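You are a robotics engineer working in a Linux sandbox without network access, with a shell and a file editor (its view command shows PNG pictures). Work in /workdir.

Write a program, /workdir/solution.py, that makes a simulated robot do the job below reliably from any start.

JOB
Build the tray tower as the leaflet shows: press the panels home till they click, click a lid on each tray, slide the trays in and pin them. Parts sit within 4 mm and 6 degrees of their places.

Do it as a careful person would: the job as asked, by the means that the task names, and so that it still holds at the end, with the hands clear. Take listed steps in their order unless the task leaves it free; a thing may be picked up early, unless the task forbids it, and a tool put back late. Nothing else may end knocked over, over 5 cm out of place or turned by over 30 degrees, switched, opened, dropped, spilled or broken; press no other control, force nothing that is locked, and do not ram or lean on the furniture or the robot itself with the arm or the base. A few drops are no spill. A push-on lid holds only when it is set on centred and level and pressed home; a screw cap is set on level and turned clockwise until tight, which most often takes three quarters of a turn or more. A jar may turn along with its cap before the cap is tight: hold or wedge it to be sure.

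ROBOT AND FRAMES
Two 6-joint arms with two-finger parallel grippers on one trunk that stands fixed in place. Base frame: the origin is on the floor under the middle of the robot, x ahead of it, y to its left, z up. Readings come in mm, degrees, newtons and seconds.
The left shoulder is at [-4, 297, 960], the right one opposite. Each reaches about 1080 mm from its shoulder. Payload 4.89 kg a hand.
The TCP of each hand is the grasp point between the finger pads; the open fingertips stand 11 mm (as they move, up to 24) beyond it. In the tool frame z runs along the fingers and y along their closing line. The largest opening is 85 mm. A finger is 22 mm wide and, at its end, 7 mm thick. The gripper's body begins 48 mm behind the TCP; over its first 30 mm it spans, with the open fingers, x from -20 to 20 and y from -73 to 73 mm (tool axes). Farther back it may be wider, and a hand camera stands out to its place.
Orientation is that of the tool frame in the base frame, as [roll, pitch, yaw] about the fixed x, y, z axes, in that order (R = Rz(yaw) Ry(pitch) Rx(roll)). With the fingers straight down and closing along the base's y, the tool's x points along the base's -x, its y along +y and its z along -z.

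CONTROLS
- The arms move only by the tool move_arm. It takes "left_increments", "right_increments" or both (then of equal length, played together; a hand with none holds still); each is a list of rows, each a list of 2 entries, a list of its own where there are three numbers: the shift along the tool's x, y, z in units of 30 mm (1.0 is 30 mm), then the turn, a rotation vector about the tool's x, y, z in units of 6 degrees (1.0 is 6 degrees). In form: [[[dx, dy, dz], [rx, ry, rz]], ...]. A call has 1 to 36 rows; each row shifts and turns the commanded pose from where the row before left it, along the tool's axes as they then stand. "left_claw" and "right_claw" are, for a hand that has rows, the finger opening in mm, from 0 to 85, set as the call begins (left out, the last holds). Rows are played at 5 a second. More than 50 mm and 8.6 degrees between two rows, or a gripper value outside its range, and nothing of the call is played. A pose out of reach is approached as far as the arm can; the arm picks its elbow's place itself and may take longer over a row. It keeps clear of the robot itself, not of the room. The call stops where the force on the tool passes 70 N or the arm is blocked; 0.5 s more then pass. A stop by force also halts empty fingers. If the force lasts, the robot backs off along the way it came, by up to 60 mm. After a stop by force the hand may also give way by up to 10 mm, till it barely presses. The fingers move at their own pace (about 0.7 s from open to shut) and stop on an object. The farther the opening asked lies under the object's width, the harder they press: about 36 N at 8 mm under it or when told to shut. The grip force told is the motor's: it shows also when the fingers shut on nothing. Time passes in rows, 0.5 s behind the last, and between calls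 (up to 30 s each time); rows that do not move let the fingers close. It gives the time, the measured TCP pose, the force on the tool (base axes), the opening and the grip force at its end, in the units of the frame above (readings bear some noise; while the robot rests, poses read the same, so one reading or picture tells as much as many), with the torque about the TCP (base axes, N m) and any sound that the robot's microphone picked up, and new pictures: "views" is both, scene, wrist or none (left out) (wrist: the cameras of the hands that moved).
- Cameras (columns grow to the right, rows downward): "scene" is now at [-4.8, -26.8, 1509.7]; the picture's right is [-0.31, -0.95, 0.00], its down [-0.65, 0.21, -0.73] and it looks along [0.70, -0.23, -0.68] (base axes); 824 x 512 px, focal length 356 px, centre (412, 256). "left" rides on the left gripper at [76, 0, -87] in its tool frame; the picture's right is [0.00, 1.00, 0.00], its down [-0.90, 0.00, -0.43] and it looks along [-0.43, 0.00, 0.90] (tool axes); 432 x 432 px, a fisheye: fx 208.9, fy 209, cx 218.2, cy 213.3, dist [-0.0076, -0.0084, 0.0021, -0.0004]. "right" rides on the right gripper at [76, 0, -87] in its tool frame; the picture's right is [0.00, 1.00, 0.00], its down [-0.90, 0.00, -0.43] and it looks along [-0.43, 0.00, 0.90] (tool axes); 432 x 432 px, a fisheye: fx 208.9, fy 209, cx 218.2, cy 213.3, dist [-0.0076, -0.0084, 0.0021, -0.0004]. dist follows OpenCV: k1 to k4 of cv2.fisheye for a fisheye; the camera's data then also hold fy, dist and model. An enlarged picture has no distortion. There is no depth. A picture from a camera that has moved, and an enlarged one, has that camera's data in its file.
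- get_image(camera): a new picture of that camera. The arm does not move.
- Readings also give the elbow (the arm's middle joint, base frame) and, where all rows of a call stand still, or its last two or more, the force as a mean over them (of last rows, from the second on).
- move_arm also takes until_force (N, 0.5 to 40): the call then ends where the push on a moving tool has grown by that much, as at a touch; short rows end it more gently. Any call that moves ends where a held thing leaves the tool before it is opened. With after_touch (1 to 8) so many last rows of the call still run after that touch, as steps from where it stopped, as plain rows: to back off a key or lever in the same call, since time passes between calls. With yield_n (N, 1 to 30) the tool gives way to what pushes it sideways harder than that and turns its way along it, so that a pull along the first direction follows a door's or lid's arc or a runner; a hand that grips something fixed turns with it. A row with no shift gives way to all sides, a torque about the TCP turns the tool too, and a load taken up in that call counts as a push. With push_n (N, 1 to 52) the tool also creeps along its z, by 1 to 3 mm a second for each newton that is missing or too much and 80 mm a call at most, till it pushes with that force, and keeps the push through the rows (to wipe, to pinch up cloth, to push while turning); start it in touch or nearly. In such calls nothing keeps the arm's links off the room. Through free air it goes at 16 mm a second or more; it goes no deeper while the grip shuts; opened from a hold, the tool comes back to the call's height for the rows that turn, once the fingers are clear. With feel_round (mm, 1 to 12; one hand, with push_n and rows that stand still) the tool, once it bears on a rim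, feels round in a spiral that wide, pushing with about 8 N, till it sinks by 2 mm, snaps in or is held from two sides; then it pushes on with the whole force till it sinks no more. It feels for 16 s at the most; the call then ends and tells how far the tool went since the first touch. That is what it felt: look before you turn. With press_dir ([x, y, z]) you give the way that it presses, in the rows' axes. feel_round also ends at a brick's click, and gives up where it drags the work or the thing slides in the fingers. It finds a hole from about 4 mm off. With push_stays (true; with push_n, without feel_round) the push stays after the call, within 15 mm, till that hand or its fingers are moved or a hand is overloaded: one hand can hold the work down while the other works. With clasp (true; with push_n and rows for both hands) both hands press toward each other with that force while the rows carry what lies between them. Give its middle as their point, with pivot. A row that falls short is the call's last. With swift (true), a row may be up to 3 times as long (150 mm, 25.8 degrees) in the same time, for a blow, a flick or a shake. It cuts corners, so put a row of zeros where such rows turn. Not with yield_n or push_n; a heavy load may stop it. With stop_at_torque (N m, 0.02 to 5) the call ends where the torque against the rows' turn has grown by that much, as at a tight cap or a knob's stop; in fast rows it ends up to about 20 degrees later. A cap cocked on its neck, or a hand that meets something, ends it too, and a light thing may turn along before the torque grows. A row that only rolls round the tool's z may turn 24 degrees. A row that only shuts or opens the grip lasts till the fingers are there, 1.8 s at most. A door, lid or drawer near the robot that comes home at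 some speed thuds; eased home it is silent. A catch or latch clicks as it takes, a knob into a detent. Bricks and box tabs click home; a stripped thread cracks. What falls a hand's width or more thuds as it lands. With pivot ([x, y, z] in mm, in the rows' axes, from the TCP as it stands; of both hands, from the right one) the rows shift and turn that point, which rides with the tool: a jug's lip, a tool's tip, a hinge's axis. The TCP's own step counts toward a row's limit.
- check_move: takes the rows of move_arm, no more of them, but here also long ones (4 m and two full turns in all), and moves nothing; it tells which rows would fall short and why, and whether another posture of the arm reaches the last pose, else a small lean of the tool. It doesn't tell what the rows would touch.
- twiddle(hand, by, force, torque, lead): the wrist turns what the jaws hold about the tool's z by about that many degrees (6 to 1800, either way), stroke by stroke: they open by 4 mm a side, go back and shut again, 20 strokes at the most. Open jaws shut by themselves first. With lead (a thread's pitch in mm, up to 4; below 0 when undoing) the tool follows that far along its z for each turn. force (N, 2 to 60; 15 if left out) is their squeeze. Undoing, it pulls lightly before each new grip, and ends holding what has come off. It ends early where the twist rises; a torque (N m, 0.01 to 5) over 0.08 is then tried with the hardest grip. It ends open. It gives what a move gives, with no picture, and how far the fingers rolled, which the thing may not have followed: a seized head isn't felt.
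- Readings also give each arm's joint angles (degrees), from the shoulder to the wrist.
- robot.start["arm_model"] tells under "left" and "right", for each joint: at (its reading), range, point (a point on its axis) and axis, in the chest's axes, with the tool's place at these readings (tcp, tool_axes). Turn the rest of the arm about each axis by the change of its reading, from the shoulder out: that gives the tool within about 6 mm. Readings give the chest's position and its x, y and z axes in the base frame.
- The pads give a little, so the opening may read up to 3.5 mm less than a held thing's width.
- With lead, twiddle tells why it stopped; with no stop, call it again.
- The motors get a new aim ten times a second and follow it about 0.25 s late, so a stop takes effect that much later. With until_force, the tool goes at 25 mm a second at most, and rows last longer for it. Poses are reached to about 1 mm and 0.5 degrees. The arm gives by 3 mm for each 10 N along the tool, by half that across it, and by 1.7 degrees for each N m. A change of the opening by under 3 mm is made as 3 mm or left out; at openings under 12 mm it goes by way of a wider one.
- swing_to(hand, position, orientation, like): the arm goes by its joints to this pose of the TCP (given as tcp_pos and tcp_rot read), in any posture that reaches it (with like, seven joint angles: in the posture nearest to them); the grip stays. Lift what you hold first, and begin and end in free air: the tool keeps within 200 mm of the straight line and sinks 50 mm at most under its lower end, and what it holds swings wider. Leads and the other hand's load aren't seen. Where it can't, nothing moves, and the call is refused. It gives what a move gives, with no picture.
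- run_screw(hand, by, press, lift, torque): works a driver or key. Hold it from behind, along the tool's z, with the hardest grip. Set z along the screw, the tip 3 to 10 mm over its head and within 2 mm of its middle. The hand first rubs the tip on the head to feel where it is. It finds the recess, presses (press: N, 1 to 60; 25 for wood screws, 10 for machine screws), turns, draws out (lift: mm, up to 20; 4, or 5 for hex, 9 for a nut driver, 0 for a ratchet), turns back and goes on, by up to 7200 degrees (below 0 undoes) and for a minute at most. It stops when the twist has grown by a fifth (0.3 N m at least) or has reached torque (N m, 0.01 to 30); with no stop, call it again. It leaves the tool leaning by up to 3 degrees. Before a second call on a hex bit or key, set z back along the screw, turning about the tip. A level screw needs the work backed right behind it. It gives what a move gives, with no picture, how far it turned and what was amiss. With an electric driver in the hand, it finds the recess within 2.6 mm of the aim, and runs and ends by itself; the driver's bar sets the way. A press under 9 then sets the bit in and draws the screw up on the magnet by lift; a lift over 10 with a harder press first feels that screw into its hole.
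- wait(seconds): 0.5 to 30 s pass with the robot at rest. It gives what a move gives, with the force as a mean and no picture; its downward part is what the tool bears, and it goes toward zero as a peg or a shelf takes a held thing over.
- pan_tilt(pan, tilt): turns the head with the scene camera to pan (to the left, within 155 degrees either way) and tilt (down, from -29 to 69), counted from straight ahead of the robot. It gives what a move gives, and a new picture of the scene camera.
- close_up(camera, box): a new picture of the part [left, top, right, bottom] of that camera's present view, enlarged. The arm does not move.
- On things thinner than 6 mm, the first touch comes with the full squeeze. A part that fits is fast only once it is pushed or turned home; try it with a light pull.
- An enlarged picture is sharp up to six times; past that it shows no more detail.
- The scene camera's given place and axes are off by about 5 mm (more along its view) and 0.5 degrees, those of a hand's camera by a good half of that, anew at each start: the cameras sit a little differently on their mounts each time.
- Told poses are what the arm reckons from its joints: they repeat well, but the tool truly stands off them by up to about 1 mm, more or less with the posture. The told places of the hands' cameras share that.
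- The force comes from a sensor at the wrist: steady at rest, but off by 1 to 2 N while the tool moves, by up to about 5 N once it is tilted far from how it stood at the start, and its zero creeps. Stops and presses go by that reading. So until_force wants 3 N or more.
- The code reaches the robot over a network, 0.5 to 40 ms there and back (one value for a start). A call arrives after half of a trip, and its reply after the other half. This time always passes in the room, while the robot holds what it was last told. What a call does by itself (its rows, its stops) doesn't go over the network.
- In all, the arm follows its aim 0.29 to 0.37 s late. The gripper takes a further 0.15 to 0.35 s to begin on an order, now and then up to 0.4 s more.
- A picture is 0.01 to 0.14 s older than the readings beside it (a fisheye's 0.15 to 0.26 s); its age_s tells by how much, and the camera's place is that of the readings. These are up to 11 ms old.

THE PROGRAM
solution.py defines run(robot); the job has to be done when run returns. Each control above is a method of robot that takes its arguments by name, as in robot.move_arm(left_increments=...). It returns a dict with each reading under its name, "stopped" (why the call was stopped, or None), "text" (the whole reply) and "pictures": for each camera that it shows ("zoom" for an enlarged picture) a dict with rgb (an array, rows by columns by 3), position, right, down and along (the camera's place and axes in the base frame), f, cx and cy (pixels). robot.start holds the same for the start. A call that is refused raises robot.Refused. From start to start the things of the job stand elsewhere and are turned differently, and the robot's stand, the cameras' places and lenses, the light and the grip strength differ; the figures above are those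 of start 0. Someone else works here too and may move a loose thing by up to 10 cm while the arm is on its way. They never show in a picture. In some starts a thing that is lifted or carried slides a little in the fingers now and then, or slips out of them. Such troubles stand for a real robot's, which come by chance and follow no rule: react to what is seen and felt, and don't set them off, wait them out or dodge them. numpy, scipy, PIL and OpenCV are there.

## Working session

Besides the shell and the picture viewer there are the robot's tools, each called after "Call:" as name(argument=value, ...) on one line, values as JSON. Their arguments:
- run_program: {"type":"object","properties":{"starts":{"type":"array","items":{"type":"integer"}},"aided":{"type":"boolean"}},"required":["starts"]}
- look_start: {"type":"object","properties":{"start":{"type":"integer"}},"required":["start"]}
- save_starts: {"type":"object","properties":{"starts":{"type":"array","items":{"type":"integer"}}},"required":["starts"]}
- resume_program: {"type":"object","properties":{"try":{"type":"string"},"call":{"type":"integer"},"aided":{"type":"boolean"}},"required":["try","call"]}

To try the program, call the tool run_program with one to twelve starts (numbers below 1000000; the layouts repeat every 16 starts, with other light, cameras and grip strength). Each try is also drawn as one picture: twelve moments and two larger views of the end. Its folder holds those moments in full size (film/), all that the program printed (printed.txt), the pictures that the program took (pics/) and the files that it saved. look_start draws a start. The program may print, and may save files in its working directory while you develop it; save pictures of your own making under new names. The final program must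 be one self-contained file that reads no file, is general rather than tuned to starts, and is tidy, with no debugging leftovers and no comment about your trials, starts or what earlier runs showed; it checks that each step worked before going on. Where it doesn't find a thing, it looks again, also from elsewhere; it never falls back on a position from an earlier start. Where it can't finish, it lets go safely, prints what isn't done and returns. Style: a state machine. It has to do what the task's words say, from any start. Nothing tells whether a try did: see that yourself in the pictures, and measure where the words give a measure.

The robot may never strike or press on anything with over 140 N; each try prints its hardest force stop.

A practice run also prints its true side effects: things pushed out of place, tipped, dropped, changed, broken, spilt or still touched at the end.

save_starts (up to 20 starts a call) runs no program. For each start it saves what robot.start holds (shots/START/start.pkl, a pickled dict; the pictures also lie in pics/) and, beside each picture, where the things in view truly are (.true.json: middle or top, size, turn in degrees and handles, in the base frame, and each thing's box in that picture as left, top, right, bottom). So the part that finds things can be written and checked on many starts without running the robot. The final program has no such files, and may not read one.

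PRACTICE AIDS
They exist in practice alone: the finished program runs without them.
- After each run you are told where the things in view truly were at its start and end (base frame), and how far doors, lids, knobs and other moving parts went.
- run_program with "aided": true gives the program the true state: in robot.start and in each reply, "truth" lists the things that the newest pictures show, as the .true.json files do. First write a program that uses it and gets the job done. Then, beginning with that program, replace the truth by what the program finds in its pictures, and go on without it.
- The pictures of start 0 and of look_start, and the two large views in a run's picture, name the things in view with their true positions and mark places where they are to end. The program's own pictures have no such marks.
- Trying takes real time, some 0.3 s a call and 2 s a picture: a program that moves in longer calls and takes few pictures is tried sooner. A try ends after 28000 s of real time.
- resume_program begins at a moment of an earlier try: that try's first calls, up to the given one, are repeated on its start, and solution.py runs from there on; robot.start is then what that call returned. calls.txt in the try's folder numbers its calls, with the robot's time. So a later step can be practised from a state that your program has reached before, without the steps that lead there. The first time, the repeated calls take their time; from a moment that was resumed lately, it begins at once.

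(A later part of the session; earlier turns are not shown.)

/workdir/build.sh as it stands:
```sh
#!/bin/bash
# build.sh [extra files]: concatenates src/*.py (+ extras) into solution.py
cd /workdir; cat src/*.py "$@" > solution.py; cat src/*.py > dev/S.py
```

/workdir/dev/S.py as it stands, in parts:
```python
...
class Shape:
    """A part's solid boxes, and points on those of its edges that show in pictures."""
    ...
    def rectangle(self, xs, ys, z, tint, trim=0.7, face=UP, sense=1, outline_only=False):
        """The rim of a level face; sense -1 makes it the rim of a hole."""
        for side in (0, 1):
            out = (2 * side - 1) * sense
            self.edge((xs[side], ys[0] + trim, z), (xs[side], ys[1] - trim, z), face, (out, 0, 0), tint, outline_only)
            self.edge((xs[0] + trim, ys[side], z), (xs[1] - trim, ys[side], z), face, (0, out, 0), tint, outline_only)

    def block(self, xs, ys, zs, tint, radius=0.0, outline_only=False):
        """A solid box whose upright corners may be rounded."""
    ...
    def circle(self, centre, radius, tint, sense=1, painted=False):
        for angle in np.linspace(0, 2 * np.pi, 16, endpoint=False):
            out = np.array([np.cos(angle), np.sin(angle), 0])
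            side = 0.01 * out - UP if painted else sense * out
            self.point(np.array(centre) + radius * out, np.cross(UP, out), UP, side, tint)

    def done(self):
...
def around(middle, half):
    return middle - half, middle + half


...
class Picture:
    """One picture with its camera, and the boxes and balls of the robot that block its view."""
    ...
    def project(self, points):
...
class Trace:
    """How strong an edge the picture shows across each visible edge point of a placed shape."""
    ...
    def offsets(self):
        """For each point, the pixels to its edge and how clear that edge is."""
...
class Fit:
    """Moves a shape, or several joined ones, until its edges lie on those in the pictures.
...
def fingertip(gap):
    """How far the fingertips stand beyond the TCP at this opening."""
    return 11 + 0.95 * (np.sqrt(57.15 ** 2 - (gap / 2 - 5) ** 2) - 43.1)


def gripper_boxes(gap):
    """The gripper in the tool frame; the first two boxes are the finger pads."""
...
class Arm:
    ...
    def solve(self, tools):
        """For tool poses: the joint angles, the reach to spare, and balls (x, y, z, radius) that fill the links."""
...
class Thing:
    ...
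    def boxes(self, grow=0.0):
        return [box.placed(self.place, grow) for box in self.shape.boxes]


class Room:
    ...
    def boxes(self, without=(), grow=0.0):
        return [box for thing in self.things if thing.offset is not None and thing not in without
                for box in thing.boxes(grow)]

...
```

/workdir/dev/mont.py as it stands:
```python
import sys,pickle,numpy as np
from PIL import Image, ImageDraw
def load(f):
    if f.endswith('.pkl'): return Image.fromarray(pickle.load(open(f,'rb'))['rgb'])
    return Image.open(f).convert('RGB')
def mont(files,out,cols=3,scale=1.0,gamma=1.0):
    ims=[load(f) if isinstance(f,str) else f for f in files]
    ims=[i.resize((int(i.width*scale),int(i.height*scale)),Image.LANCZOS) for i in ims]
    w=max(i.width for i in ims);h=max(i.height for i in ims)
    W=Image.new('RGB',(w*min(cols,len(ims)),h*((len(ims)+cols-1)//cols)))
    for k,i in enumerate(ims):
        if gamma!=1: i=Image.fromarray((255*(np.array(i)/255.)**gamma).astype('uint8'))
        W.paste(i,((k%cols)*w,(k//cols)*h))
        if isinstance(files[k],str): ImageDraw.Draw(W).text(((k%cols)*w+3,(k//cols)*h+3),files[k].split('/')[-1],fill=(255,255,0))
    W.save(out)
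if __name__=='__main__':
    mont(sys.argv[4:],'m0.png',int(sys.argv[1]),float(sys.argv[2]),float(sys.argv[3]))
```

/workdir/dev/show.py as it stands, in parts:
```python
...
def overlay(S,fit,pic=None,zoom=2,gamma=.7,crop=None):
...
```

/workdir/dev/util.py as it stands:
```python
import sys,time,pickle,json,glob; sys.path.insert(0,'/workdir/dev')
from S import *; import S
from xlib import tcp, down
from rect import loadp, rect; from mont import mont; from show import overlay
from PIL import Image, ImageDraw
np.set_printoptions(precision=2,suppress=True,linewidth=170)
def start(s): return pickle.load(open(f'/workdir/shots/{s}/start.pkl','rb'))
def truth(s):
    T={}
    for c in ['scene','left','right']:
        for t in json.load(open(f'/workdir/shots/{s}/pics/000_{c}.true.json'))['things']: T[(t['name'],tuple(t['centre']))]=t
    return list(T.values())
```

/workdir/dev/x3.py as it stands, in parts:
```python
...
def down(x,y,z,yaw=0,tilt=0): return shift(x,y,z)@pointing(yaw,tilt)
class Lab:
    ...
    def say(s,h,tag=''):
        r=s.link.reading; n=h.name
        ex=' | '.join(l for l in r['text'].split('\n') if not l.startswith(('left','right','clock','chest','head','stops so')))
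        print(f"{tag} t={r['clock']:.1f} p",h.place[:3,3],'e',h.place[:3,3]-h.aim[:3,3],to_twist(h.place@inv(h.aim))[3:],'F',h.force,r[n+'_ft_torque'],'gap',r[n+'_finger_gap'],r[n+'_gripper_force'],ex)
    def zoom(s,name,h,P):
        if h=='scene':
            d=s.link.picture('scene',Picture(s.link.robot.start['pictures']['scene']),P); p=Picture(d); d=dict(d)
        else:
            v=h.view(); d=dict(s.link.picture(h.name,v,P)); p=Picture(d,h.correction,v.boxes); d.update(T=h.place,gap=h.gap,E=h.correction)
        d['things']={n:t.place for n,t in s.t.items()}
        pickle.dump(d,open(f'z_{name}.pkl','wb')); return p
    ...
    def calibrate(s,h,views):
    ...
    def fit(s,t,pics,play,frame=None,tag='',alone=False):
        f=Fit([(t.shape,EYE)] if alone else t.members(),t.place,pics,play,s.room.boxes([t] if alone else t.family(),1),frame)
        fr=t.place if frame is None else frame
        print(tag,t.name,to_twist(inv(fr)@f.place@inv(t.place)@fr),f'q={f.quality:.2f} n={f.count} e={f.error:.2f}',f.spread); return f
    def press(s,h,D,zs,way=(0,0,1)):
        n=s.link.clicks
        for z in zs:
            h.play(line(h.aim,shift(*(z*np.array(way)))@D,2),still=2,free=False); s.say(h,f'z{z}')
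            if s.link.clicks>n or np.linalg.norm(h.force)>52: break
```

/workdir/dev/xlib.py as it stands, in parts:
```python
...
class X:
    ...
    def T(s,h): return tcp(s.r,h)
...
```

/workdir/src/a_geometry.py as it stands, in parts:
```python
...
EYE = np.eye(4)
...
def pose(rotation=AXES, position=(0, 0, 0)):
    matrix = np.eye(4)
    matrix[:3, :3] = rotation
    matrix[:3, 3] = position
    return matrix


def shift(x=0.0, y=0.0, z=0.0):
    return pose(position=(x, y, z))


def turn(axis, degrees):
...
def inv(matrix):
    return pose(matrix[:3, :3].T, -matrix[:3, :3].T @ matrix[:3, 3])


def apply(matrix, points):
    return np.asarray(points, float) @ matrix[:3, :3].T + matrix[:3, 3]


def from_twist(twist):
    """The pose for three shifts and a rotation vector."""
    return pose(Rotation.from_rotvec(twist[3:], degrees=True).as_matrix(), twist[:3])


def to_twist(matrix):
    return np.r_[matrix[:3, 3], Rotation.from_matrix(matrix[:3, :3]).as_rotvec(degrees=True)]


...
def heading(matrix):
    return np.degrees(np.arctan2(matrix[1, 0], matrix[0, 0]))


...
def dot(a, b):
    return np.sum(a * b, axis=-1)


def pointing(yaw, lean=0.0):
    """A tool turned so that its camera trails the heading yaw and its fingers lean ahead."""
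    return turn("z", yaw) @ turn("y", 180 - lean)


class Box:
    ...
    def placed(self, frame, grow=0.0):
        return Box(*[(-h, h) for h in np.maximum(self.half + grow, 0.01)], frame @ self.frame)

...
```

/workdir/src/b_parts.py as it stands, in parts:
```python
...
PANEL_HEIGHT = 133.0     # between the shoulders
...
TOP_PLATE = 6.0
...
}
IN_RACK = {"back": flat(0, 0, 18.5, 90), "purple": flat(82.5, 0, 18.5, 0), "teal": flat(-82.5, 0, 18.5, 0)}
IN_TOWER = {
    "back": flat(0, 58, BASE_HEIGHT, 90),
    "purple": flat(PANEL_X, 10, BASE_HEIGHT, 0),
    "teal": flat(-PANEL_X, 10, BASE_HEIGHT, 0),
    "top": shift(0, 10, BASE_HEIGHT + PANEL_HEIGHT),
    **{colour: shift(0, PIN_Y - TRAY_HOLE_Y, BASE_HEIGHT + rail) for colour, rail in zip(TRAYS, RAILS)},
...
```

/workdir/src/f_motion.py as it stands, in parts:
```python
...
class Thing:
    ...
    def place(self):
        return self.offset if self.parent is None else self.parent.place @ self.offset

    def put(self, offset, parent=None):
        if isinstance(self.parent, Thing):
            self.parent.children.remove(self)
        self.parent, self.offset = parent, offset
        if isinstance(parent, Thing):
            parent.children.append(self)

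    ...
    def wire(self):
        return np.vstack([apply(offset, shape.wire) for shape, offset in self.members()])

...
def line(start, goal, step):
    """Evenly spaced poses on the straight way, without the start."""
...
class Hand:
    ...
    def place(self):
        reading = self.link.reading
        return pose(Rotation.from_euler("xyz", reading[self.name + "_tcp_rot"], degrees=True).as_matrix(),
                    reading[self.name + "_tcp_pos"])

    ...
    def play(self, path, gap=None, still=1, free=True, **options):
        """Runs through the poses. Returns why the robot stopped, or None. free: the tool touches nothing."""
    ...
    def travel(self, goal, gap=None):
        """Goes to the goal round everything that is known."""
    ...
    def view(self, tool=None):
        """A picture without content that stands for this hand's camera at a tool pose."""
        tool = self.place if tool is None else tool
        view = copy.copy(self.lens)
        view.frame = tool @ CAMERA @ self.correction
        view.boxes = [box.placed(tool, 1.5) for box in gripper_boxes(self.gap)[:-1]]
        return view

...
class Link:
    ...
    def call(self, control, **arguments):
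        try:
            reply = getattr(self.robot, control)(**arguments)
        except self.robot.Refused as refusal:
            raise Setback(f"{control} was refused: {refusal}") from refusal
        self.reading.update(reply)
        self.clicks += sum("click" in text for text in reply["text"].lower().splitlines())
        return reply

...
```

```bash
cd /workdir && sed -i 's/flat(82.5, 0, 18.5, 0)/flat(85, 0, 18, 0)/; s/flat(-82.5, 0, 18.5, 0)/flat(-85, 0, 18, 0)/; s/flat(0, 0, 18.5, 90)/flat(0, 0, 18, 90)/' src/b_parts.py && python3 - <<'E'
import re
p='/workdir/src/f_motion.py'; s=open(p).read()
s=s.replace('''self.clicks += sum("click" in text for text in reply["text"].lower().splitlines())''','''self.clicks += sum(text.count("snap") + text.count("click")
                           for text in reply["text"].splitlines() if text.startswith("heard"))''')
open(p,'w').write(s)
E
cat > dev/e4.py <<'E'
def gr(t,local,yaw,lean,gap):
    return shift(*apply(t.place,local))@pointing(heading(t.place)+yaw,lean)@shift(z=-fingertip(gap))
def run(robot):
    s=Lab(robot); h=s.R; base=s.t['base']
    s.L.travel(down(420,590,1150))
    s.calibrate(h,[(10,10,240),(10,40,240),(70,30,240),(-45,30,240),(-90,10,240)])
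    def tryview(n,t,*a):
        try: return s.view(n,h,t,*a)
        except Setback as e: print(n,a,e)
    for n,yaw,lean in (('back',90,10),('purple',90,10),('teal',90,20)):
        t=s.t[n]
        p1=s.view(n+'_a',h,t,50,40,300)
        G=lambda: gr(t,(0,0,PANEL_HEIGHT-20),yaw,lean,6)
        h.travel(shift(z=60)@G(),gap=30); p2=s.zoom(n+'_b',h,apply(t.place,t.shape.wire))
        t.put(s.fit(t,[p1,p2],(5,5,.1,.1,.1,2)).place); g=G()
        h.play(line(h.aim,g,20)); h.play([],gap=0); s.say(h,'grip'); t.put(inv(h.place)@t.place,h); h.load=t
        h.play(line(h.aim,shift(z=25)@g,5),still=3); s.say(h,'lift')
        p=s.zoom(n+'_held',h,apply(t.place,t.shape.wire)); s.fit(t,[p],(3,.5,3,.5,3,.5),h.place,'held')
        D=base.place@IN_TOWER[n]@inv(t.offset)
        h.travel(base.place@shift(y=-14*(n!='back'),z=20)@inv(base.place)@D); s.say(h,'over'); p=s.zoom(n+'_over',h,np.r_[apply(base.place,base.shape.wire),apply(t.place,t.shape.wire)])
        s.fit(t,[p],(3,.5,3,.5,3,.5),h.place,'held'); s.fit(base,[p],(3,3,.3,.1,.1,1),tag='over',alone=True)
        h.play(line(h.aim,shift(z=15)@D,4)); s.say(h,'above')
        s.press(h,D,(10,6,2,-2,-5,-8,-11,-14,-17,-20,-23))
        for z in (0,): h.play([shift(z=z)@D],still=3,free=False); s.say(h,f'rest{z}')
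        h.play([],gap=25); h.load=None; t.put(IN_TOWER[n],base); h.play(line(h.aim,shift(z=50)@D,20))
        p=s.zoom(n+'_in',h,apply(base.place,base.wire())); s.fit(base,[p],(3,3,.3,.1,.1,1),tag='after',alone=True); s.fit(t,[p],(1,1,3,1,1,1))
    for i,v in enumerate([(7,55,280),(30,60,280),(-20,60,280),(7,70,280)]): tryview(f'open{i}',s.t['purple'],*v)
    t=s.t['top']; ps=[tryview(f'top{i}',t,*v) for i,v in enumerate([(50,45,200),(100,45,200),(0,45,200),(0,15,200)])]; ps=[p for p in ps if p]
    t.put(s.fit(t,ps,(5,5,.1,.1,.1,2)).place)
    g=gr(t,(0,0,TOP_PLATE+4),-90,5,14); h.travel(shift(z=40)@g,gap=35); h.play(line(h.aim,g,10)); h.play([],gap=0); s.say(h,'grip'); t.put(inv(h.place)@t.place,h); h.load=t
    h.play(line(h.aim,shift(z=25)@g,5),still=3); s.say(h,'lift'); p=s.zoom('top_held',h,apply(t.place,t.shape.wire)); s.fit(t,[p],(3,.5,3,.5,3,.5),h.place,'held')
    D=base.place@IN_TOWER['top']@inv(t.offset)
    h.travel(shift(z=20)@D); s.say(h,'over'); p=s.zoom('top_over',h,np.r_[apply(base.place,base.wire()),apply(t.place,t.shape.wire)])
    s.fit(t,[p],(3,.5,3,.5,3,.5),h.place,'held'); s.fit(base,[p],(3,3,.3,.1,.1,1),tag='over')
    s.press(h,D,(10,7,5,3,1,-2,-5,-8,-11,-14,-17,-20,-23,-26))
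    for z in (0,2,4,6,9,12): h.play([shift(z=z)@D],still=3,free=False); s.say(h,f'rest{z}')
    p=s.zoom('top_lifted',h,apply(base.place,base.wire()))
    for z in (6,0): h.play([shift(z=z)@D],still=3,free=False); s.say(h,f'rest{z}')
    h.play([],gap=35); h.load=None; t.put(IN_TOWER['top'],base); h.play(line(h.aim,shift(z=50)@D,20))
    for i,v in enumerate([(7,55,280),(40,60,280),(-30,60,280),(7,75,280)]): tryview(f'shut{i}',s.t['purple'],*v)
E
./build.sh dev/x3.py dev/e4.py
```

```text
(no output)
```

Call:
run_program(starts=[2], aided=true)

```text
start 2: the program crashed; ended at 141 s after 92 calls; force stops 0; side effects: tower top is still touched; picture: runs/007_start2/film.png
truly, at the start (base frame, mm): tower base middle [773.0, -150.0, 749.0], turned -83.0 degrees; green drill tray middle [601.0, -421.0, 747.0], turned -89.0 degrees; yellow drill tray middle [574.0, -188.0, 747.0], turned 65.0 degrees; red drill tray middle [609.0, -510.0, 747.0], turned -91.0 degrees; blue drill tray middle [585.0, -344.0, 747.0], turned -84.0 degrees; locking pin middle [576.0, 125.0, 815.0], turned -109.0 degrees; teal tower side middle [764.0, 157.0, 822.0], turned -76.0 degrees; tower back middle [785.0, 77.0, 822.0], turned -76.0 degrees; purple tower side middle [805.0, -3.0, 822.0], turned -76.0 degrees; tower top middle [633.0, 22.0, 754.0], turned 93.0 degrees; tray lid middle [753.0, -429.0, 747.0], turned 8.0 degrees; tray lid middle [822.0, -302.0, 747.0], turned -106.0 degrees; tray lid middle [885.0, -514.0, 747.0], turned -180.0 degrees; tray lid middle [874.0, -405.0, 747.0], turned 108.0 degrees; pin block middle [576.0, 125.0, 762.0], turned -109.0 degrees; panel rack middle [785.0, 77.0, 749.0], turned -76.0 degrees
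truly, at the end (base frame, mm): tower base middle [774.0, -150.0, 749.0], turned -83.0 degrees; green drill tray middle [601.0, -421.0, 747.0], turned -89.0 degrees; yellow drill tray middle [574.0, -188.0, 747.0], turned 65.0 degrees; red drill tray middle [609.0, -510.0, 747.0], turned -91.0 degrees; blue drill tray middle [585.0, -344.0, 747.0], turned -84.0 degrees; locking pin middle [576.0, 125.0, 815.0], turned -109.0 degrees; teal tower side middle [780.0, -120.0, 822.0], turned -83.0 degrees; tower back middle [832.0, -143.0, 822.0], turned -83.0 degrees; purple tower side middle [787.0, -177.0, 822.0], turned -83.0 degrees; tower top middle [634.0, 23.0, 779.0], turned 93.0 degrees; tray lid middle [753.0, -429.0, 747.0], turned 8.0 degrees; tray lid middle [822.0, -302.0, 747.0], turned -106.0 degrees; tray lid middle [885.0, -514.0, 747.0], turned -180.0 degrees; tray lid middle [874.0, -405.0, 747.0], turned 108.0 degrees; pin block middle [576.0, 125.0, 762.0], turned -109.0 degrees; panel rack middle [785.0, 77.0, 749.0], turned -76.0 degrees
2.7] e [ 0.63 -0.33 -0.02] [-0.1   0.08 -0.03] F [ 0.   0.  -0.4] [-0.05, 0.03, -0.01] gap 6.1 40.1 
held teal [-0.45 -0.11 -0.01  0.08 -0.3   0.4 ] q=0.75 n=178 e=0.57 [0.43 0.16 0.82 0.11 0.24 0.24]
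over base [-0.55  0.54  0.    0.04  0.    0.21] q=1.00 n=177 e=0.19 [0.09 0.08 0.2  0.09 0.1  0.09]
above t=100.6 p [ 770.9 -119.2  907.7] e [ 0.18  0.32 -0.02] [-0.1   0.08 -0.03] F [-0.8 -0.3 -0.7] [-0.06, 0.03, -0.03] gap 6.1 39.4 
z10 t=102.2 p [ 770.8 -119.2  902.2] e [ 0.14  0.43 -0.52] [-0.14  0.1  -0.04] F [ 0.2  0.4 -0.7] [-0.09, 0.08, -0.03] gap 6.1 39.2 
z6 t=103.7 p [ 770.9 -119.5  898.8] e [0.24 0.13 0.08] [-0.14  0.1  -0.04] F [ 0.2  0.  -0.7] [-0.05, 0.07, -0.01] gap 6.1 39.4 
z2 t=105.1 p [ 770.9 -119.4  894.3] e [ 0.24  0.23 -0.42] [-0.14  0.1  -0.04] F [ 0.2 -0.1  0. ] [-0.02, 0.08, 0.0] gap 6.1 39.7 
z-2 t=106.5 p [ 770.8 -119.3  894.1] e [0.14 0.33 3.38] [-0.12  0.   -0.04] F [-0.9 -0.2  7.1] [-0.07, 0.19, -0.01] gap 6.1 39.5 
z-5 t=108.0 p [ 770.4 -119.4  893.3] e [-0.26  0.23  5.58] [-0.03  0.01 -0.01] F [-2.6 -0.5  9. ] [-0.08, 0.11, -0.04] gap 6.1 39.6 heard: snap
rest0 t=109.4 p [ 770.4 -119.4  893.3] e [-0.26  0.23  0.58] [-0.03  0.01 -0.01] F [ 0.4 -0.2  2.7] [0.01, 0.01, -0.02] gap 6.1 39.0 
after base [-0.54  0.61 -0.05 -0.    0.01  0.11] q=1.00 n=176 e=0.10 [0.09 0.06 0.21 0.09 0.1  0.08]
 teal [-0.22  0.02  2.74  0.58 -0.05  0.02] q=0.67 n=238 e=0.40 [0.18 0.4  1.24 0.23 0.08 0.1 ]
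 top [ 0.37 -0.26  0.33  0.23 -0.09  0.05] q=0.29 n=960 e=0.59 [0.04 0.03 0.06 0.07 0.07 0.05]
grip t=138.8 p [634.4  22.7 774.6] e [-0.57  0.12  0.04] [-0.11  0.05  0.02] F [ 0.2 -0.2  0.4] [0.0, 0.07, 0.01] gap 14.1 40.5 
lift t=141.2 p [635.2  22.9 799.2] e [-0.15  0.31 -0.27] [-0.15  0.07  0.02] F [-0.2 -0.2 -0.6] [0.02, -0.02, -0.01] gap 14.1 40.9 
held top [ 0.53  0.14 -2.5   0.01  0.08 -0.27] q=0.94 n=179 e=0.56 [0.09 0.18 0.13 0.26 0.29 0.07]
Traceback (most recent call last):
  File "solution.py", line 1020, in run
    h.travel(shift(z=20)@D); s.say(h,'over'); p=s.zoom('top_over',h,np.r_[apply(base.place,base.wire()),apply(t.place,t.shape.wire)])
    ~~~~~~~~^^^^^^^^^^^^^^^
  File "solution.py", line 883, in travel
    raise Setback(f"the {self.name} hand finds no clear way")
<run_path>.Setback: the right hand finds no clear way
```

```bash
cd /workdir && cut -c1-220 runs/007_start2/printed.txt | head -60; python3 dev/mont.py 4 1.0 0.7 runs/007_start2/z_open*.pkl runs/007_start2/z_top*.pkl runs/007_start2/z_teal_over.pkl runs/007_start2/z_purple_over.pkl runs/007_start2/z_teal_in.pkl
```

```text
cal right [ 1.34  0.13  0.54  0.02 -0.02  0.09  0.68 -0.01 -0.48 -0.31] [0.22 0.17 0.12 0.14 0.21 0.06]
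 back [ 0.07 -0.11 -0.    0.01 -0.03 -0.07] q=0.74 n=395 e=0.43 [0.09 0.08 0.1  0.05 0.04 0.09]
grip t=34.8 p [786.3  73.1 894.2] e [ 0.15  0.18 -0.46] [-0.04  0.26 -0.1 ] F [-0.6 -0.1  0.2] [-0.02, -0.09, -0.02] gap 6.1 39.3 
lift t=37.2 p [786.3  72.8 920.4] e [0.17 0.02 0.34] [-0.05  0.22 -0.13] F [-0.3 -0.5 -0.7] [0.05, -0.04, 0.0] gap 6.1 39.5 
held back [ 0.1   0.06 -0.21 -0.27 -0.32 -0.01] q=0.92 n=126 e=0.30 [0.3  0.15 0.52 0.09 0.15 0.32]
over t=42.6 p [ 831.9 -147.6  913.3] e [ 0.33  0.15 -0.32] [ 0.08  0.06 -0.04] F [-0.5 -0.6  0. ] [0.02, -0.08, -0.02] gap 6.1 39.8 
held back [-0.24 -0.13  0.12  0.47 -0.54  0.02] q=0.31 n=128 e=0.50 [0.89 0.18 1.82 0.14 0.47 0.39]
over base [ 0.14  0.14 -0.04 -0.   -0.04  0.  ] q=1.00 n=361 e=0.28 [0.07 0.08 0.15 0.09 0.09 0.07]
above t=43.9 p [ 831.9 -147.8  908.9] e [0.33 0.   0.13] [ 0.08  0.06 -0.11] F [-0.9  0.  -0.3] [-0.02, -0.13, -0.03] gap 6.1 39.5 
z10 t=45.5 p [ 831.8 -147.9  903.4] e [ 0.35 -0.09 -0.32] [ 0.1   0.08 -0.15] F [-0.6 -0.2  0.4] [-0.02, -0.09, -0.02] gap 6.1 39.3 
z6 t=46.9 p [ 831.9 -147.9  900.1] e [ 0.45 -0.09  0.38] [ 0.11 -0.01 -0.07] F [-0.1 -0.5 -0.3] [0.01, -0.13, -0.02] gap 6.1 40.0 
z2 t=48.3 p [ 832.1 -147.8  896. ] e [0.65 0.01 0.28] [ 0.1   0.08 -0.05] F [-0.2 -0.6  0. ] [0.04, -0.09, -0.01] gap 6.1 39.8 
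z-2 t=49.8 p [ 832.  -147.8  895.3] e [0.55 0.01 3.58] [ 0.14 -0.21 -0.1 ] F [-0.4 -0.9  7.5] [0.01, -0.1, -0.04] gap 6.1 39.4 
z-5 t=51.2 p [ 831.7 -147.8  894.4] e [0.25 0.01 5.68] [ 0.14 -0.21 -0.1 ] F [-3.5 -1.1 11.3] [0.0, -0.06, -0.03] gap 6.1 38.9 heard: snap
rest0 t=52.6 p [ 831.7 -147.9  894.4] e [ 0.25 -0.09  0.68] [ 0.13 -0.11 -0.08] F [-1.4 -0.5  2.9] [0.02, -0.17, -0.04] gap 6.1 39.4 
after base [-0.17 -0.05  0.4  -0.03 -0.02  0.03] q=1.00 n=363 e=0.33 [0.06 0.07 0.14 0.09 0.08 0.05]
 back [-0.49  0.12 -0.14 -0.14  0.41 -0.55] q=0.34 n=164 e=0.60 [0.43 0.93 1.83 0.47 0.17 0.31]
 purple [ 0.02 -0.27 -0.01  0.04  0.1   0.56] q=0.72 n=536 e=0.40 [0.07 0.12 0.09 0.07 0.03 0.04]
grip t=63.8 p [800.9  -6.5 894.5] e [-0.16  0.17 -0.28] [-0.03  0.26  0.24] F [ 0.2 -0.6  0.6] [-0.01, 0.04, -0.02] gap 6.1 39.8 
lift t=66.2 p [801.2  -6.4 919.2] e [ 0.01  0.33 -0.55] [-0.06  0.22  0.18] F [ 0.3  0.  -1.2] [-0.03, 0.03, -0.02] gap 6.1 39.9 
held purple [-0.53  0.47  0.83  0.02 -0.11 -0.34] q=0.51 n=175 e=0.29 [0.23 0.1  0.41 0.07 0.11 0.16]
over t=71.3 p [ 768.3 -182.   913.1] e [-0.    0.01 -0.7 ] [ 0.17 -0.16  0.14] F [0.  0.  0.1] [-0.03, 0.03, 0.0] gap 6.1 39.5 
held purple [-0.59  0.73  1.15 -0.02 -0.15 -0.34] q=0.57 n=177 e=0.41 [0.26 0.1  0.43 0.08 0.14 0.15]
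over base [-0.63 -0.45 -0.08  0.   -0.01  0.08] q=1.00 n=265 e=0.24 [0.07 0.06 0.18 0.09 0.1  0.07]
above t=73.1 p [ 781.7 -180.3  908.1] e [-0.38  0.06 -0.7 ] [ 0.17 -0.16  0.14] F [-0.5 -0.2 -0.4] [-0.02, 0.04, -0.01] gap 6.1 40.1 
z10 t=74.7 p [ 781.7 -180.3  903.8] e [-0.51  0.08 -0.23] [ 0.23 -0.22  0.18] F [ 0.2 -0.2 -0.5] [0.0, 0.07, -0.01] gap 6.1 39.7 
z6 t=76.1 p [ 781.8 -180.6  899.4] e [-0.41 -0.22 -0.63] [ 0.19  0.08 -0.32] F [ 0.4 -0.5 -0.6] [-0.08, -0.05, 0.0] gap 6.1 40.1 
z2 t=77.5 p [ 781.9 -180.5  895.7] e [-0.31 -0.12 -0.33] [ 0.18  0.18 -0.32] F [-0.2  0.   1.4] [-0.05, -0.02, -0.02] gap 6.1 39.8 
z-2 t=79.0 p [ 782.1 -180.4  895.5] e [-0.11 -0.02  3.47] [ 0.19  0.08 -0.32] F [-0.8 -0.2  7.6] [-0.06, 0.01, -0.01] gap 6.1 39.8 
z-5 t=80.4 p [ 781.9 -180.5  894.4] e [-0.31 -0.12  5.37] [ 0.2  -0.02 -0.32] F [-3.2 -0.9 11.7] [-0.08, 0.08, -0.01] gap 6.1 39.2 heard: snap
rest0 t=81.8 p [ 781.9 -180.5  894.4] e [-0.31 -0.12  0.37] [ 0.2  -0.02 -0.32] F [-0.3 -0.3  2.9] [-0.04, -0.06, -0.01] gap 6.1 39.4 
after base [-0.49  0.21  0.12  0.04 -0.01  0.2 ] q=1.00 n=268 e=0.29 [0.06 0.06 0.18 0.09 0.1  0.07]
 purple [-0.8   0.01  2.2   0.27  0.15  0.14] q=0.63 n=235 e=0.37 [0.17 0.34 1.34 0.19 0.08 0.09]
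 teal [ 0.63 -1.83 -0.   -0.02 -0.03  0.59] q=0.58 n=510 e=0.64 [0.11 0.13 0.08 0.07 0.05 0.07]
grip t=93.2 p [754.3 156.4 893.2] e [-0.27 -0.02 -0.36] [-0.    0.    0.01] F [-0.1  0.4  0.3] [-0.11, 0.03, -0.02] gap 6.1 39.4 
lift t=95.6 p [755.1 156.5 917.9] e [ 0.24  0.08 -0.71] [-0.    0.    0.01] F [ 0.7 -0.1 -1.1] [-0.02, 0.11, -0.03] gap 6.1 39.8 
held teal [-0.63 -0.31  0.26  0.01 -1.99  0.33] q=0.81 n=176 e=0.58 [0.4  0.17 0.89 0.11 0.42 0.26]
over t=98.9 p [ 757.6 -121.7  912.7] e [ 0.63 -0.33 -0.02] [-0.1   0.08 -0.03] F [ 0.   0.  -0.4] [-0.05, 0.03, -0.01] gap 6.1 40.1 
held teal [-0.45 -0.11 -0.01  0.08 -0.3   0.4 ] q=0.75 n=178 e=0.57 [0.43 0.16 0.82 0.11 0.24 0.24]
over base [-0.55  0.54  0.    0.04  0.    0.21] q=1.00 n=177 e=0.19 [0.09 0.08 0.2  0.09 0.1  0.09]
above t=100.6 p [ 770.9 -119.2  907.7] e [ 0.18  0.32 -0.02] [-0.1   0.08 -0.03] F [-0.8 -0.3 -0.7] [-0.06, 0.03, -0.03] gap 6.1 39.4 
z10 t=102.2 p [ 770.8 -119.2  902.2] e [ 0.14  0.43 -0.52] [-0.14  0.1  -0.04] F [ 0.2  0.4 -0.7] [-0.09, 0.08, -0.03] gap 6.1 39.2 
z6 t=103.7 p [ 770.9 -119.5  898.8] e [0.24 0.13 0.08] [-0.14  0.1  -0.04] F [ 0.2  0.  -0.7] [-0.05, 0.07, -0.01] gap 6.1 39.4 
z2 t=105.1 p [ 770.9 -119.4  894.3] e [ 0.24  0.23 -0.42] [-0.14  0.1  -0.04] F [ 0.2 -0.1  0. ] [-0.02, 0.08, 0.0] gap 6.1 39.7 
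z-2 t=106.5 p [ 770.8 -119.3  894.1] e [0.14 0.33 3.38] [-0.12  0.   -0.04] F [-0.9 -0.2  7.1] [-0.07, 0.19, -0.01] gap 6.1 39.5 
z-5 t=108.0 p [ 770.4 -119.4  893.3] e [-0.26  0.23  5.58] [-0.03  0.01 -0.01] F [-2.6 -0.5  9. ] [-0.08, 0.11, -0.04] gap 6.1 39.6 heard: snap
rest0 t=109.4 p [ 770.4 -119.4  893.3] e [-0.26  0.23  0.58] [-0.03  0.01 -0.01] F [ 0.4 -0.2  2.7] [0.01, 0.01, -0.02] gap 6.1 39.0 
after base [-0.54  0.61 -0.05 -0.    0.01  0.11] q=1.00 n=176 e=0.10 [0.09 0.06 0.21 0.09 0.1  0.08]
 teal [-0.22  0.02  2.74  0.58 -0.05  0.02] q=0.67 n=238 e=0.40 [0.18 0.4  1.24 0.23 0.08 0.1 ]
 top [ 0.37 -0.26  0.33  0.23 -0.09  0.05] q=0.29 n=960 e=0.59 [0.04 0.03 0.06 0.07 0.07 0.05]
grip t=138.8 p [634.4  22.7 774.6] e [-0.57  0.12  0.04] [-0.11  0.05  0.02] F [ 0.2 -0.2  0.4] [0.0, 0.07, 0.01] gap 14.1 40.5 
lift t=141.2 p [635.2  22.9 799.2] e [-0.15  0.31 -0.27] [-0.15  0.07  0.02] F [-0.2 -0.2 -0.6] [0.02, -0.02, -0.01] gap 14.1 40.9 
held top [ 0.53  0.14 -2.5   0.01  0.08 -0.27] q=0.94 n=179 e=0.56 [0.09 0.18 0.13 0.26 0.29 0.07]
Traceback (most recent call last):
  File "solution.py", line 1020, in run
    h.travel(shift(z=20)@D); s.say(h,'over'); p=s.zoom('top_over',h,np.r_[apply(base.place,base.wire()),apply(t.place,t.shape.wire)])
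```

View /workdir/m0.png

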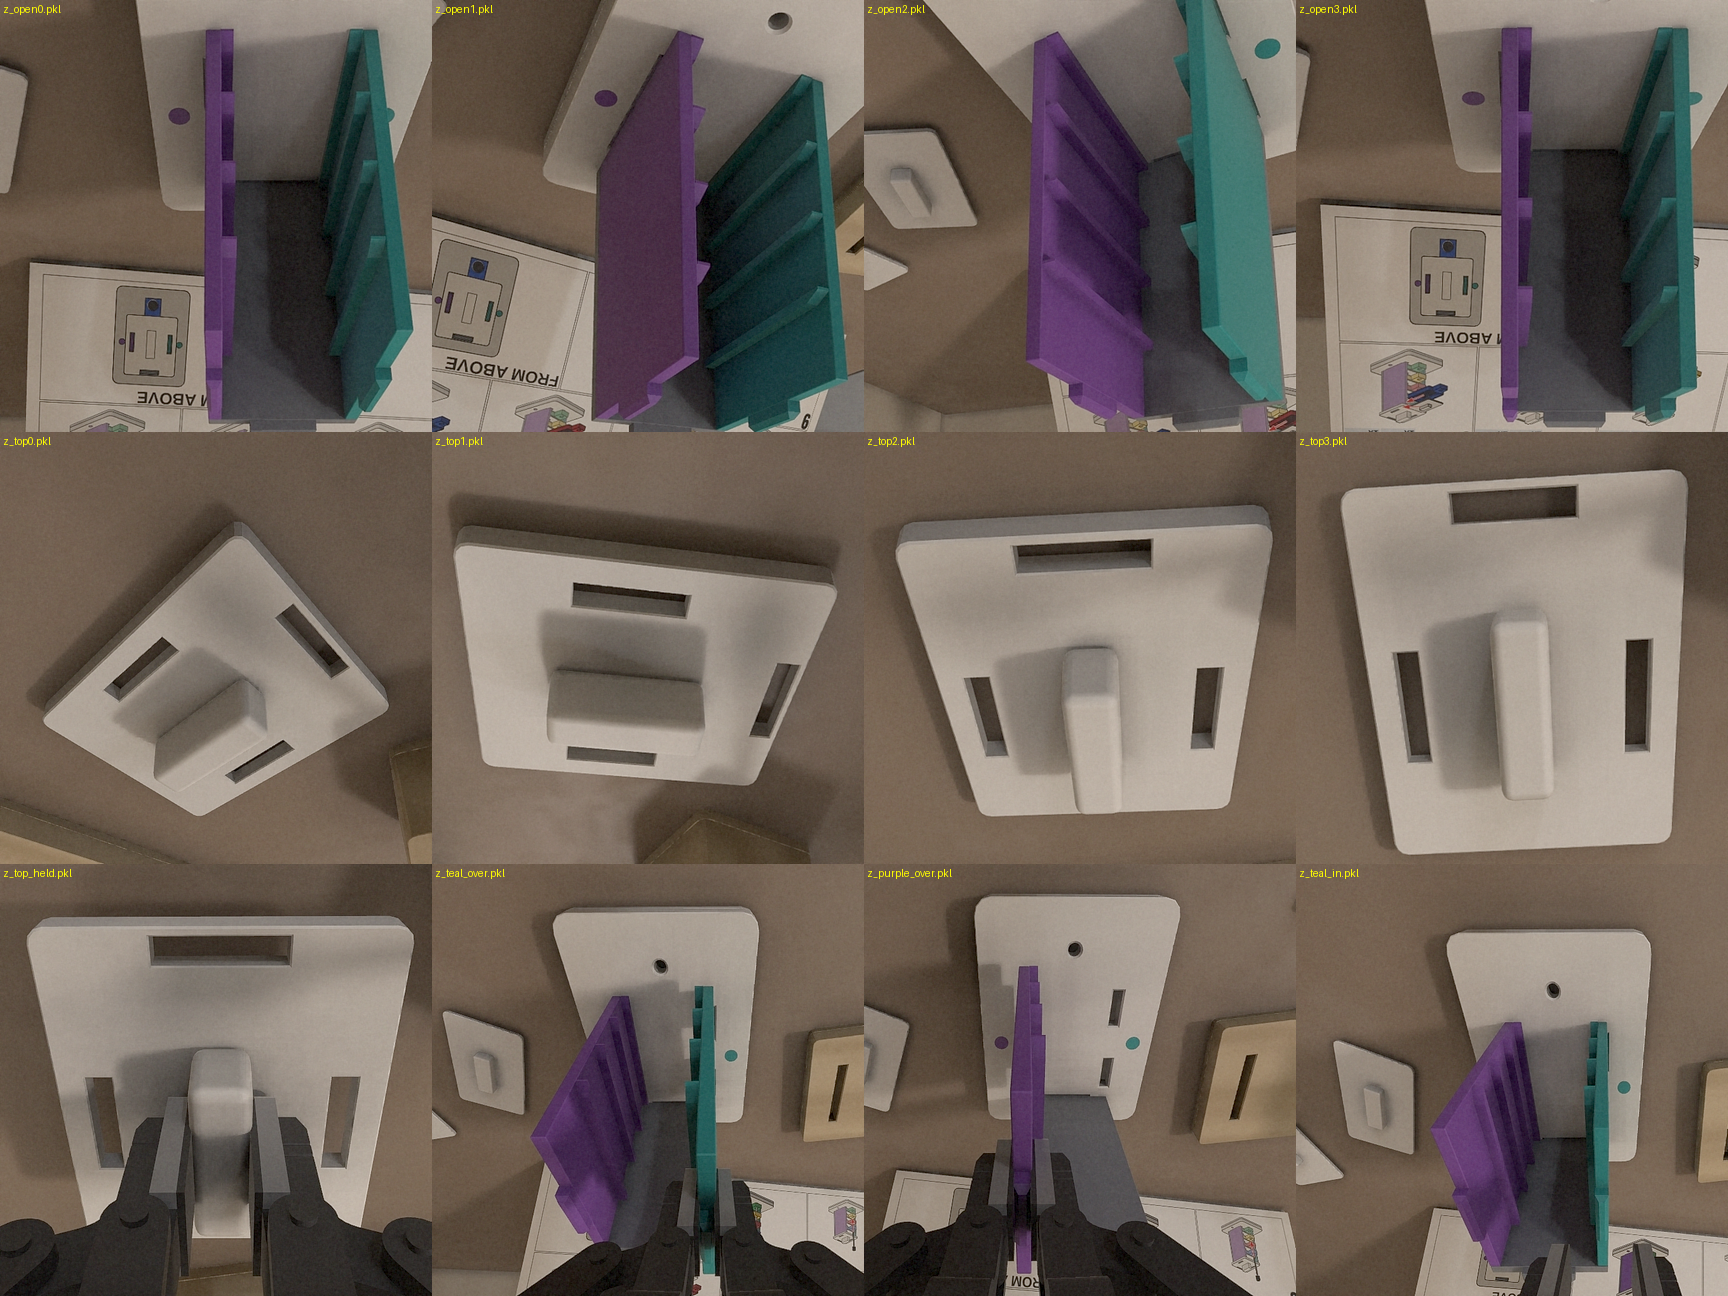

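```bash
cd /workdir && cat > dev/meas.py <<'E'
from util import *
def zload(f,E=None):
    d=pickle.load(open(f,'rb')); E=d.get('E',EYE) if E is None else E
    bx=[b.placed(d['T'],1.5) for b in gripper_boxes(d['gap'])[:-1]] if 'T' in d else []
    return Picture(d,E,bx),d
def plane(p,T,xr,yr,s,grid=10,gamma=.6):
    xs=np.arange(xr[0],xr[1],1/s);ys=np.arange(yr[1],yr[0],-1/s)
    X,Y=np.meshgrid(xs,ys); P=X[...,None]*T[:3,0]+Y[...,None]*T[:3,1]+T[:3,3]
    u=p.project(P).astype('f4'); im=cv2.remap(p.rgb,u[...,0],u[...,1],cv2.INTER_CUBIC).clip(0,255)
    im=Image.fromarray((255*(im/255.)**gamma).astype('uint8')); d=ImageDraw.Draw(im,'RGBA')
    for x in np.arange(np.ceil(xr[0]/grid)*grid,xr[1],grid):
        d.line([((x-xr[0])*s,0),((x-xr[0])*s,im.height)],fill=(255,255,0,60)); d.text(((x-xr[0])*s+2,2),f'{x:.0f}',fill=(255,255,0))
    for y in np.arange(np.ceil(yr[0]/grid)*grid,yr[1],grid):
        d.line([(0,(yr[1]-y)*s),(im.width,(yr[1]-y)*s)],fill=(255,255,0,60)); d.text((2,(yr[1]-y)*s),f'{y:.0f}',fill=(255,255,0))
    return im
YZ=pose(np.array([[0,0,1],[1,0,0],[0,1,0]]))   # picture x = part y, picture y = part z
XZ=turn('x',90)
E
cat > t.py <<'E'
import sys; sys.path.insert(0,'dev')
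from meas import *
R='runs/007_start2/z_'
ps=[zload(R+f'open{i}.pkl') for i in range(4)]; B=ps[0][1]['things']['base']@shift(-.5,.5,18)
ims=[plane(ps[1][0],B@shift(x=-23)@YZ,(-45,65),(-10,145),5),plane(ps[2][0],B@shift(x=23)@YZ,(-45,65),(-10,145),5),plane(ps[3][0],B@shift(y=-35)@XZ,(-45,45),(-10,145),5),plane(ps[1][0],B@shift(x=34)@YZ,(-45,65),(-10,145),5)]
mont(ims,'m0.png',4)
E
python3 t.py
```

```text
(no output)
```

View /workdir/m0.png

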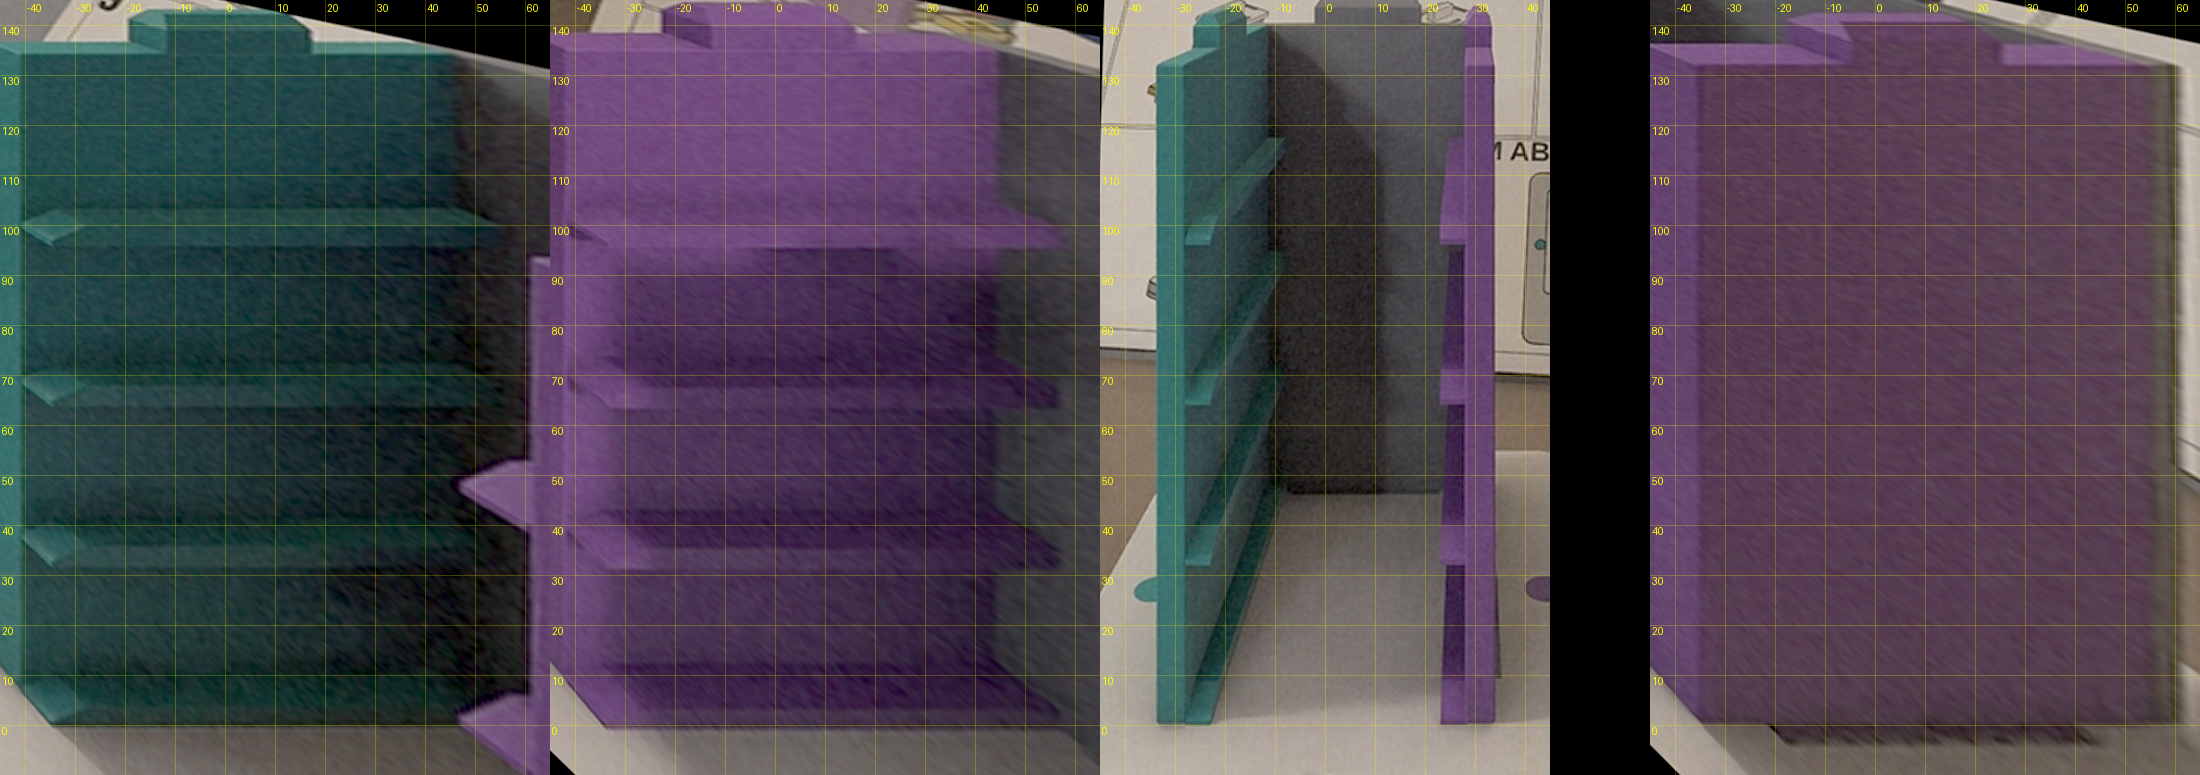

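```bash
cd /workdir && cat >> dev/meas.py <<'E'
def paramfit(build,p0,place,pics,play,blockers=(),free=None,iters=3,each=None):
    """joint fit of shape parameters and pose; each: per-picture pose play"""
    p=dict(p0); names=free or list(p0); n=len(names)
    places=[Fit(build(**p),place,pics,play,blockers).place]*len(pics)
    if each is not None: places=[Fit(build(**p),pl,[q],each,blockers).place for pl,q in zip(places,pics)]
    for reach in (6,4,3,2,2,2):
        sh=build(**p); dP=[]
        for k in names:
            for dd in (1e-4,-1e-4):
                s2=build(**{**p,k:p[k]+dd})
                if len(s2.points)==len(sh.points): break
            dP.append((s2.points-sh.points)/dd)
        A=[];b=[];c=[];m=len(pics) if each is not None else 1
        for i,(q,pl) in enumerate(zip(pics,places)):
            t=Trace(sh,pl,q,list(blockers),reach,pl)
            if not t.count: continue
            o,cl=t.offsets(); J=np.zeros((t.count,n+6*m))
            for k in range(n): J[:,k]=dot(q.project(apply(pl,sh.points[t.index]+.01*dP[k][t.index]))-t.pixels,t.normal)/.01
            j=i if each is not None else 0
            J[:,n+6*j:n+6*j+6]=t.slopes; A.append(J);b.append(o);c.append(cl)
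        A=np.vstack(A);b=np.hstack(b);c=np.hstack(c); x=np.zeros(A.shape[1])
        pr=np.r_[np.full(n,1/3**2),np.tile(np.maximum(np.array(each if each is not None else play,float),1e-4)**-2.,m)]
        for wd in (1,.5,.3,.25):
            w=c/(1+((b-A@x)/(wd*reach))**2)**2; N=A.T@(A*w[:,None])+np.diag(pr); x=np.linalg.solve(N,A.T@(w*b))
        for k,nm in enumerate(names): p[nm]+=x[k]
        places=[pl@from_twist(x[n+6*(i if each is not None else 0):][:6]) for i,pl in enumerate(places)]
    sd=np.sqrt(np.diag(np.linalg.inv(N)))
    print({k:f'{p[k]:.2f}±{sd[i]:.2f}' for i,k in enumerate(names)},'good',np.mean((np.abs(b-A@x)<1)&(c>.5)).round(2),'rms',np.sqrt(np.average((b-A@x)**2,weights=w)).round(2))
    for pl in (places if each is not None else places[:1]): print('   ',to_twist(inv(place)@pl))
    return p,places
E
cat > t.py <<'E'
import sys; sys.path.insert(0,'dev')
from meas import *
R='runs/007_start2/z_'
ps=[zload(R+f'top{i}.pkl') for i in range(4)]; T=ps[0][1]['things']['top']; pics=[p for p,_ in ps]
def top(hx,y0,y1,h,sw,sl,by,bl,px,zb):
    s=Shape(); s.block((-hx,hx),(y0,y1),(zb,h),'white',radius=4)
    for xs,ys in ((around(0,bl),around(by,sw)),(around(px,sw),around(0,sl)),(around(-px,sw),around(0,sl))): s.rectangle(xs,ys,h,'white',sense=-1)
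    s.boxes.append(Box((-7,7),(-22,22),(h,28))); return s.done()
p,pl=paramfit(top,dict(hx=41.5,y0=-45,y1=53.5,h=8.3,sw=3.4,sl=15.4,by=48,bl=15.4,px=31,zb=0),T,pics,(5,5,.01,.3,.3,3))
ph,d=zload(R+'top_held.pkl')
ims=[overlay(S,Fit(top(**p),pl[0],[q],(.01,)*6,search=False),zoom=1.5) for q in pics]
ims.append(plane(pics[1],pl[0]@shift(x=-7)@YZ,(-40,40),(-10,40),8,5));ims.append(plane(pics[1],pl[0]@shift(x=7)@YZ,(-40,40),(-10,40),8,5))
mont(ims,'m0.png',3)
ps=[zload(R+f'calright{i}.pkl',ps[0][1]['E']) for i in range(5)]; T=ps[0][1]['things']['base']; pics=[p for p,_ in ps]
def base(hx,hy,h,zb,sw,sd,by,bl,px,py,pl,t0,t1,tl,dx,dy,dr,hr,hyy):
    s=Shape(); s.block((-hx,hx),(-hy,hy),(zb,h),'white',radius=10)
    for xs,ys in ((around(0,bl),around(by,sw)),(around(px,sw),around(py,pl)),(around(-px,sw),around(t0,tl)),(around(-px,sw),around(t1,tl))): s.rectangle(xs,ys,h-sd,'white',sense=-1)
    s.circle((dx,dy,h),dr,'purple',painted=True); s.circle((-dx,dy,h),dr,'teal',painted=True); s.circle((0,hyy,h-sd),hr,'white',sense=-1); return s.done()
p,pl=paramfit(base,dict(hx=60,hy=80,h=18,zb=0,sw=3.4,sd=.8,by=58,bl=20.4,px=31,py=10,pl=30.4,t0=-15,t1=35,tl=12.4,dx=47,dy=10,dr=5,hr=3.5,hyy=-52),T,pics,(5,5,.01,.3,.3,3))
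mont([overlay(S,Fit(base(**p),pl[0],[q],(.01,)*6,search=False),zoom=2) for q in pics[:2]],'m1.png',2)
E
python3 t.py
```

```text
{'hx': '41.93±0.03', 'y0': '-44.83±0.10', 'y1': '53.84±0.09', 'h': '7.58±0.05', 'sw': '3.56±0.03', 'sl': '15.40±0.08', 'by': '48.54±0.09', 'bl': '15.41±0.12', 'px': '31.17±0.04', 'zb': '-0.37±0.08'} good 0.82 rms 0.24
    [-0.29 -0.6  -0.   -0.08  0.23 -0.05]
{'hx': '60.05±0.03', 'hy': '80.14±0.04', 'h': '17.26±0.07', 'zb': '0.01±0.14', 'sw': '3.29±0.03', 'sd': '0.81±0.10', 'by': '58.60±0.08', 'bl': '20.28±0.14', 'px': '31.02±0.03', 'py': '10.05±0.15', 'pl': '30.29±0.14', 't0': '-15.03±0.14', 't1': '35.12±0.15', 'tl': '12.31±0.10', 'dx': '47.19±0.08', 'dy': '10.29±0.08', 'dr': '5.02±0.05', 'hr': '3.91±0.06', 'hyy': '-52.05±0.09'} good 0.97 rms 0.17
    [ 0.76  0.01 -0.01  0.08 -0.05 -0.31]
```

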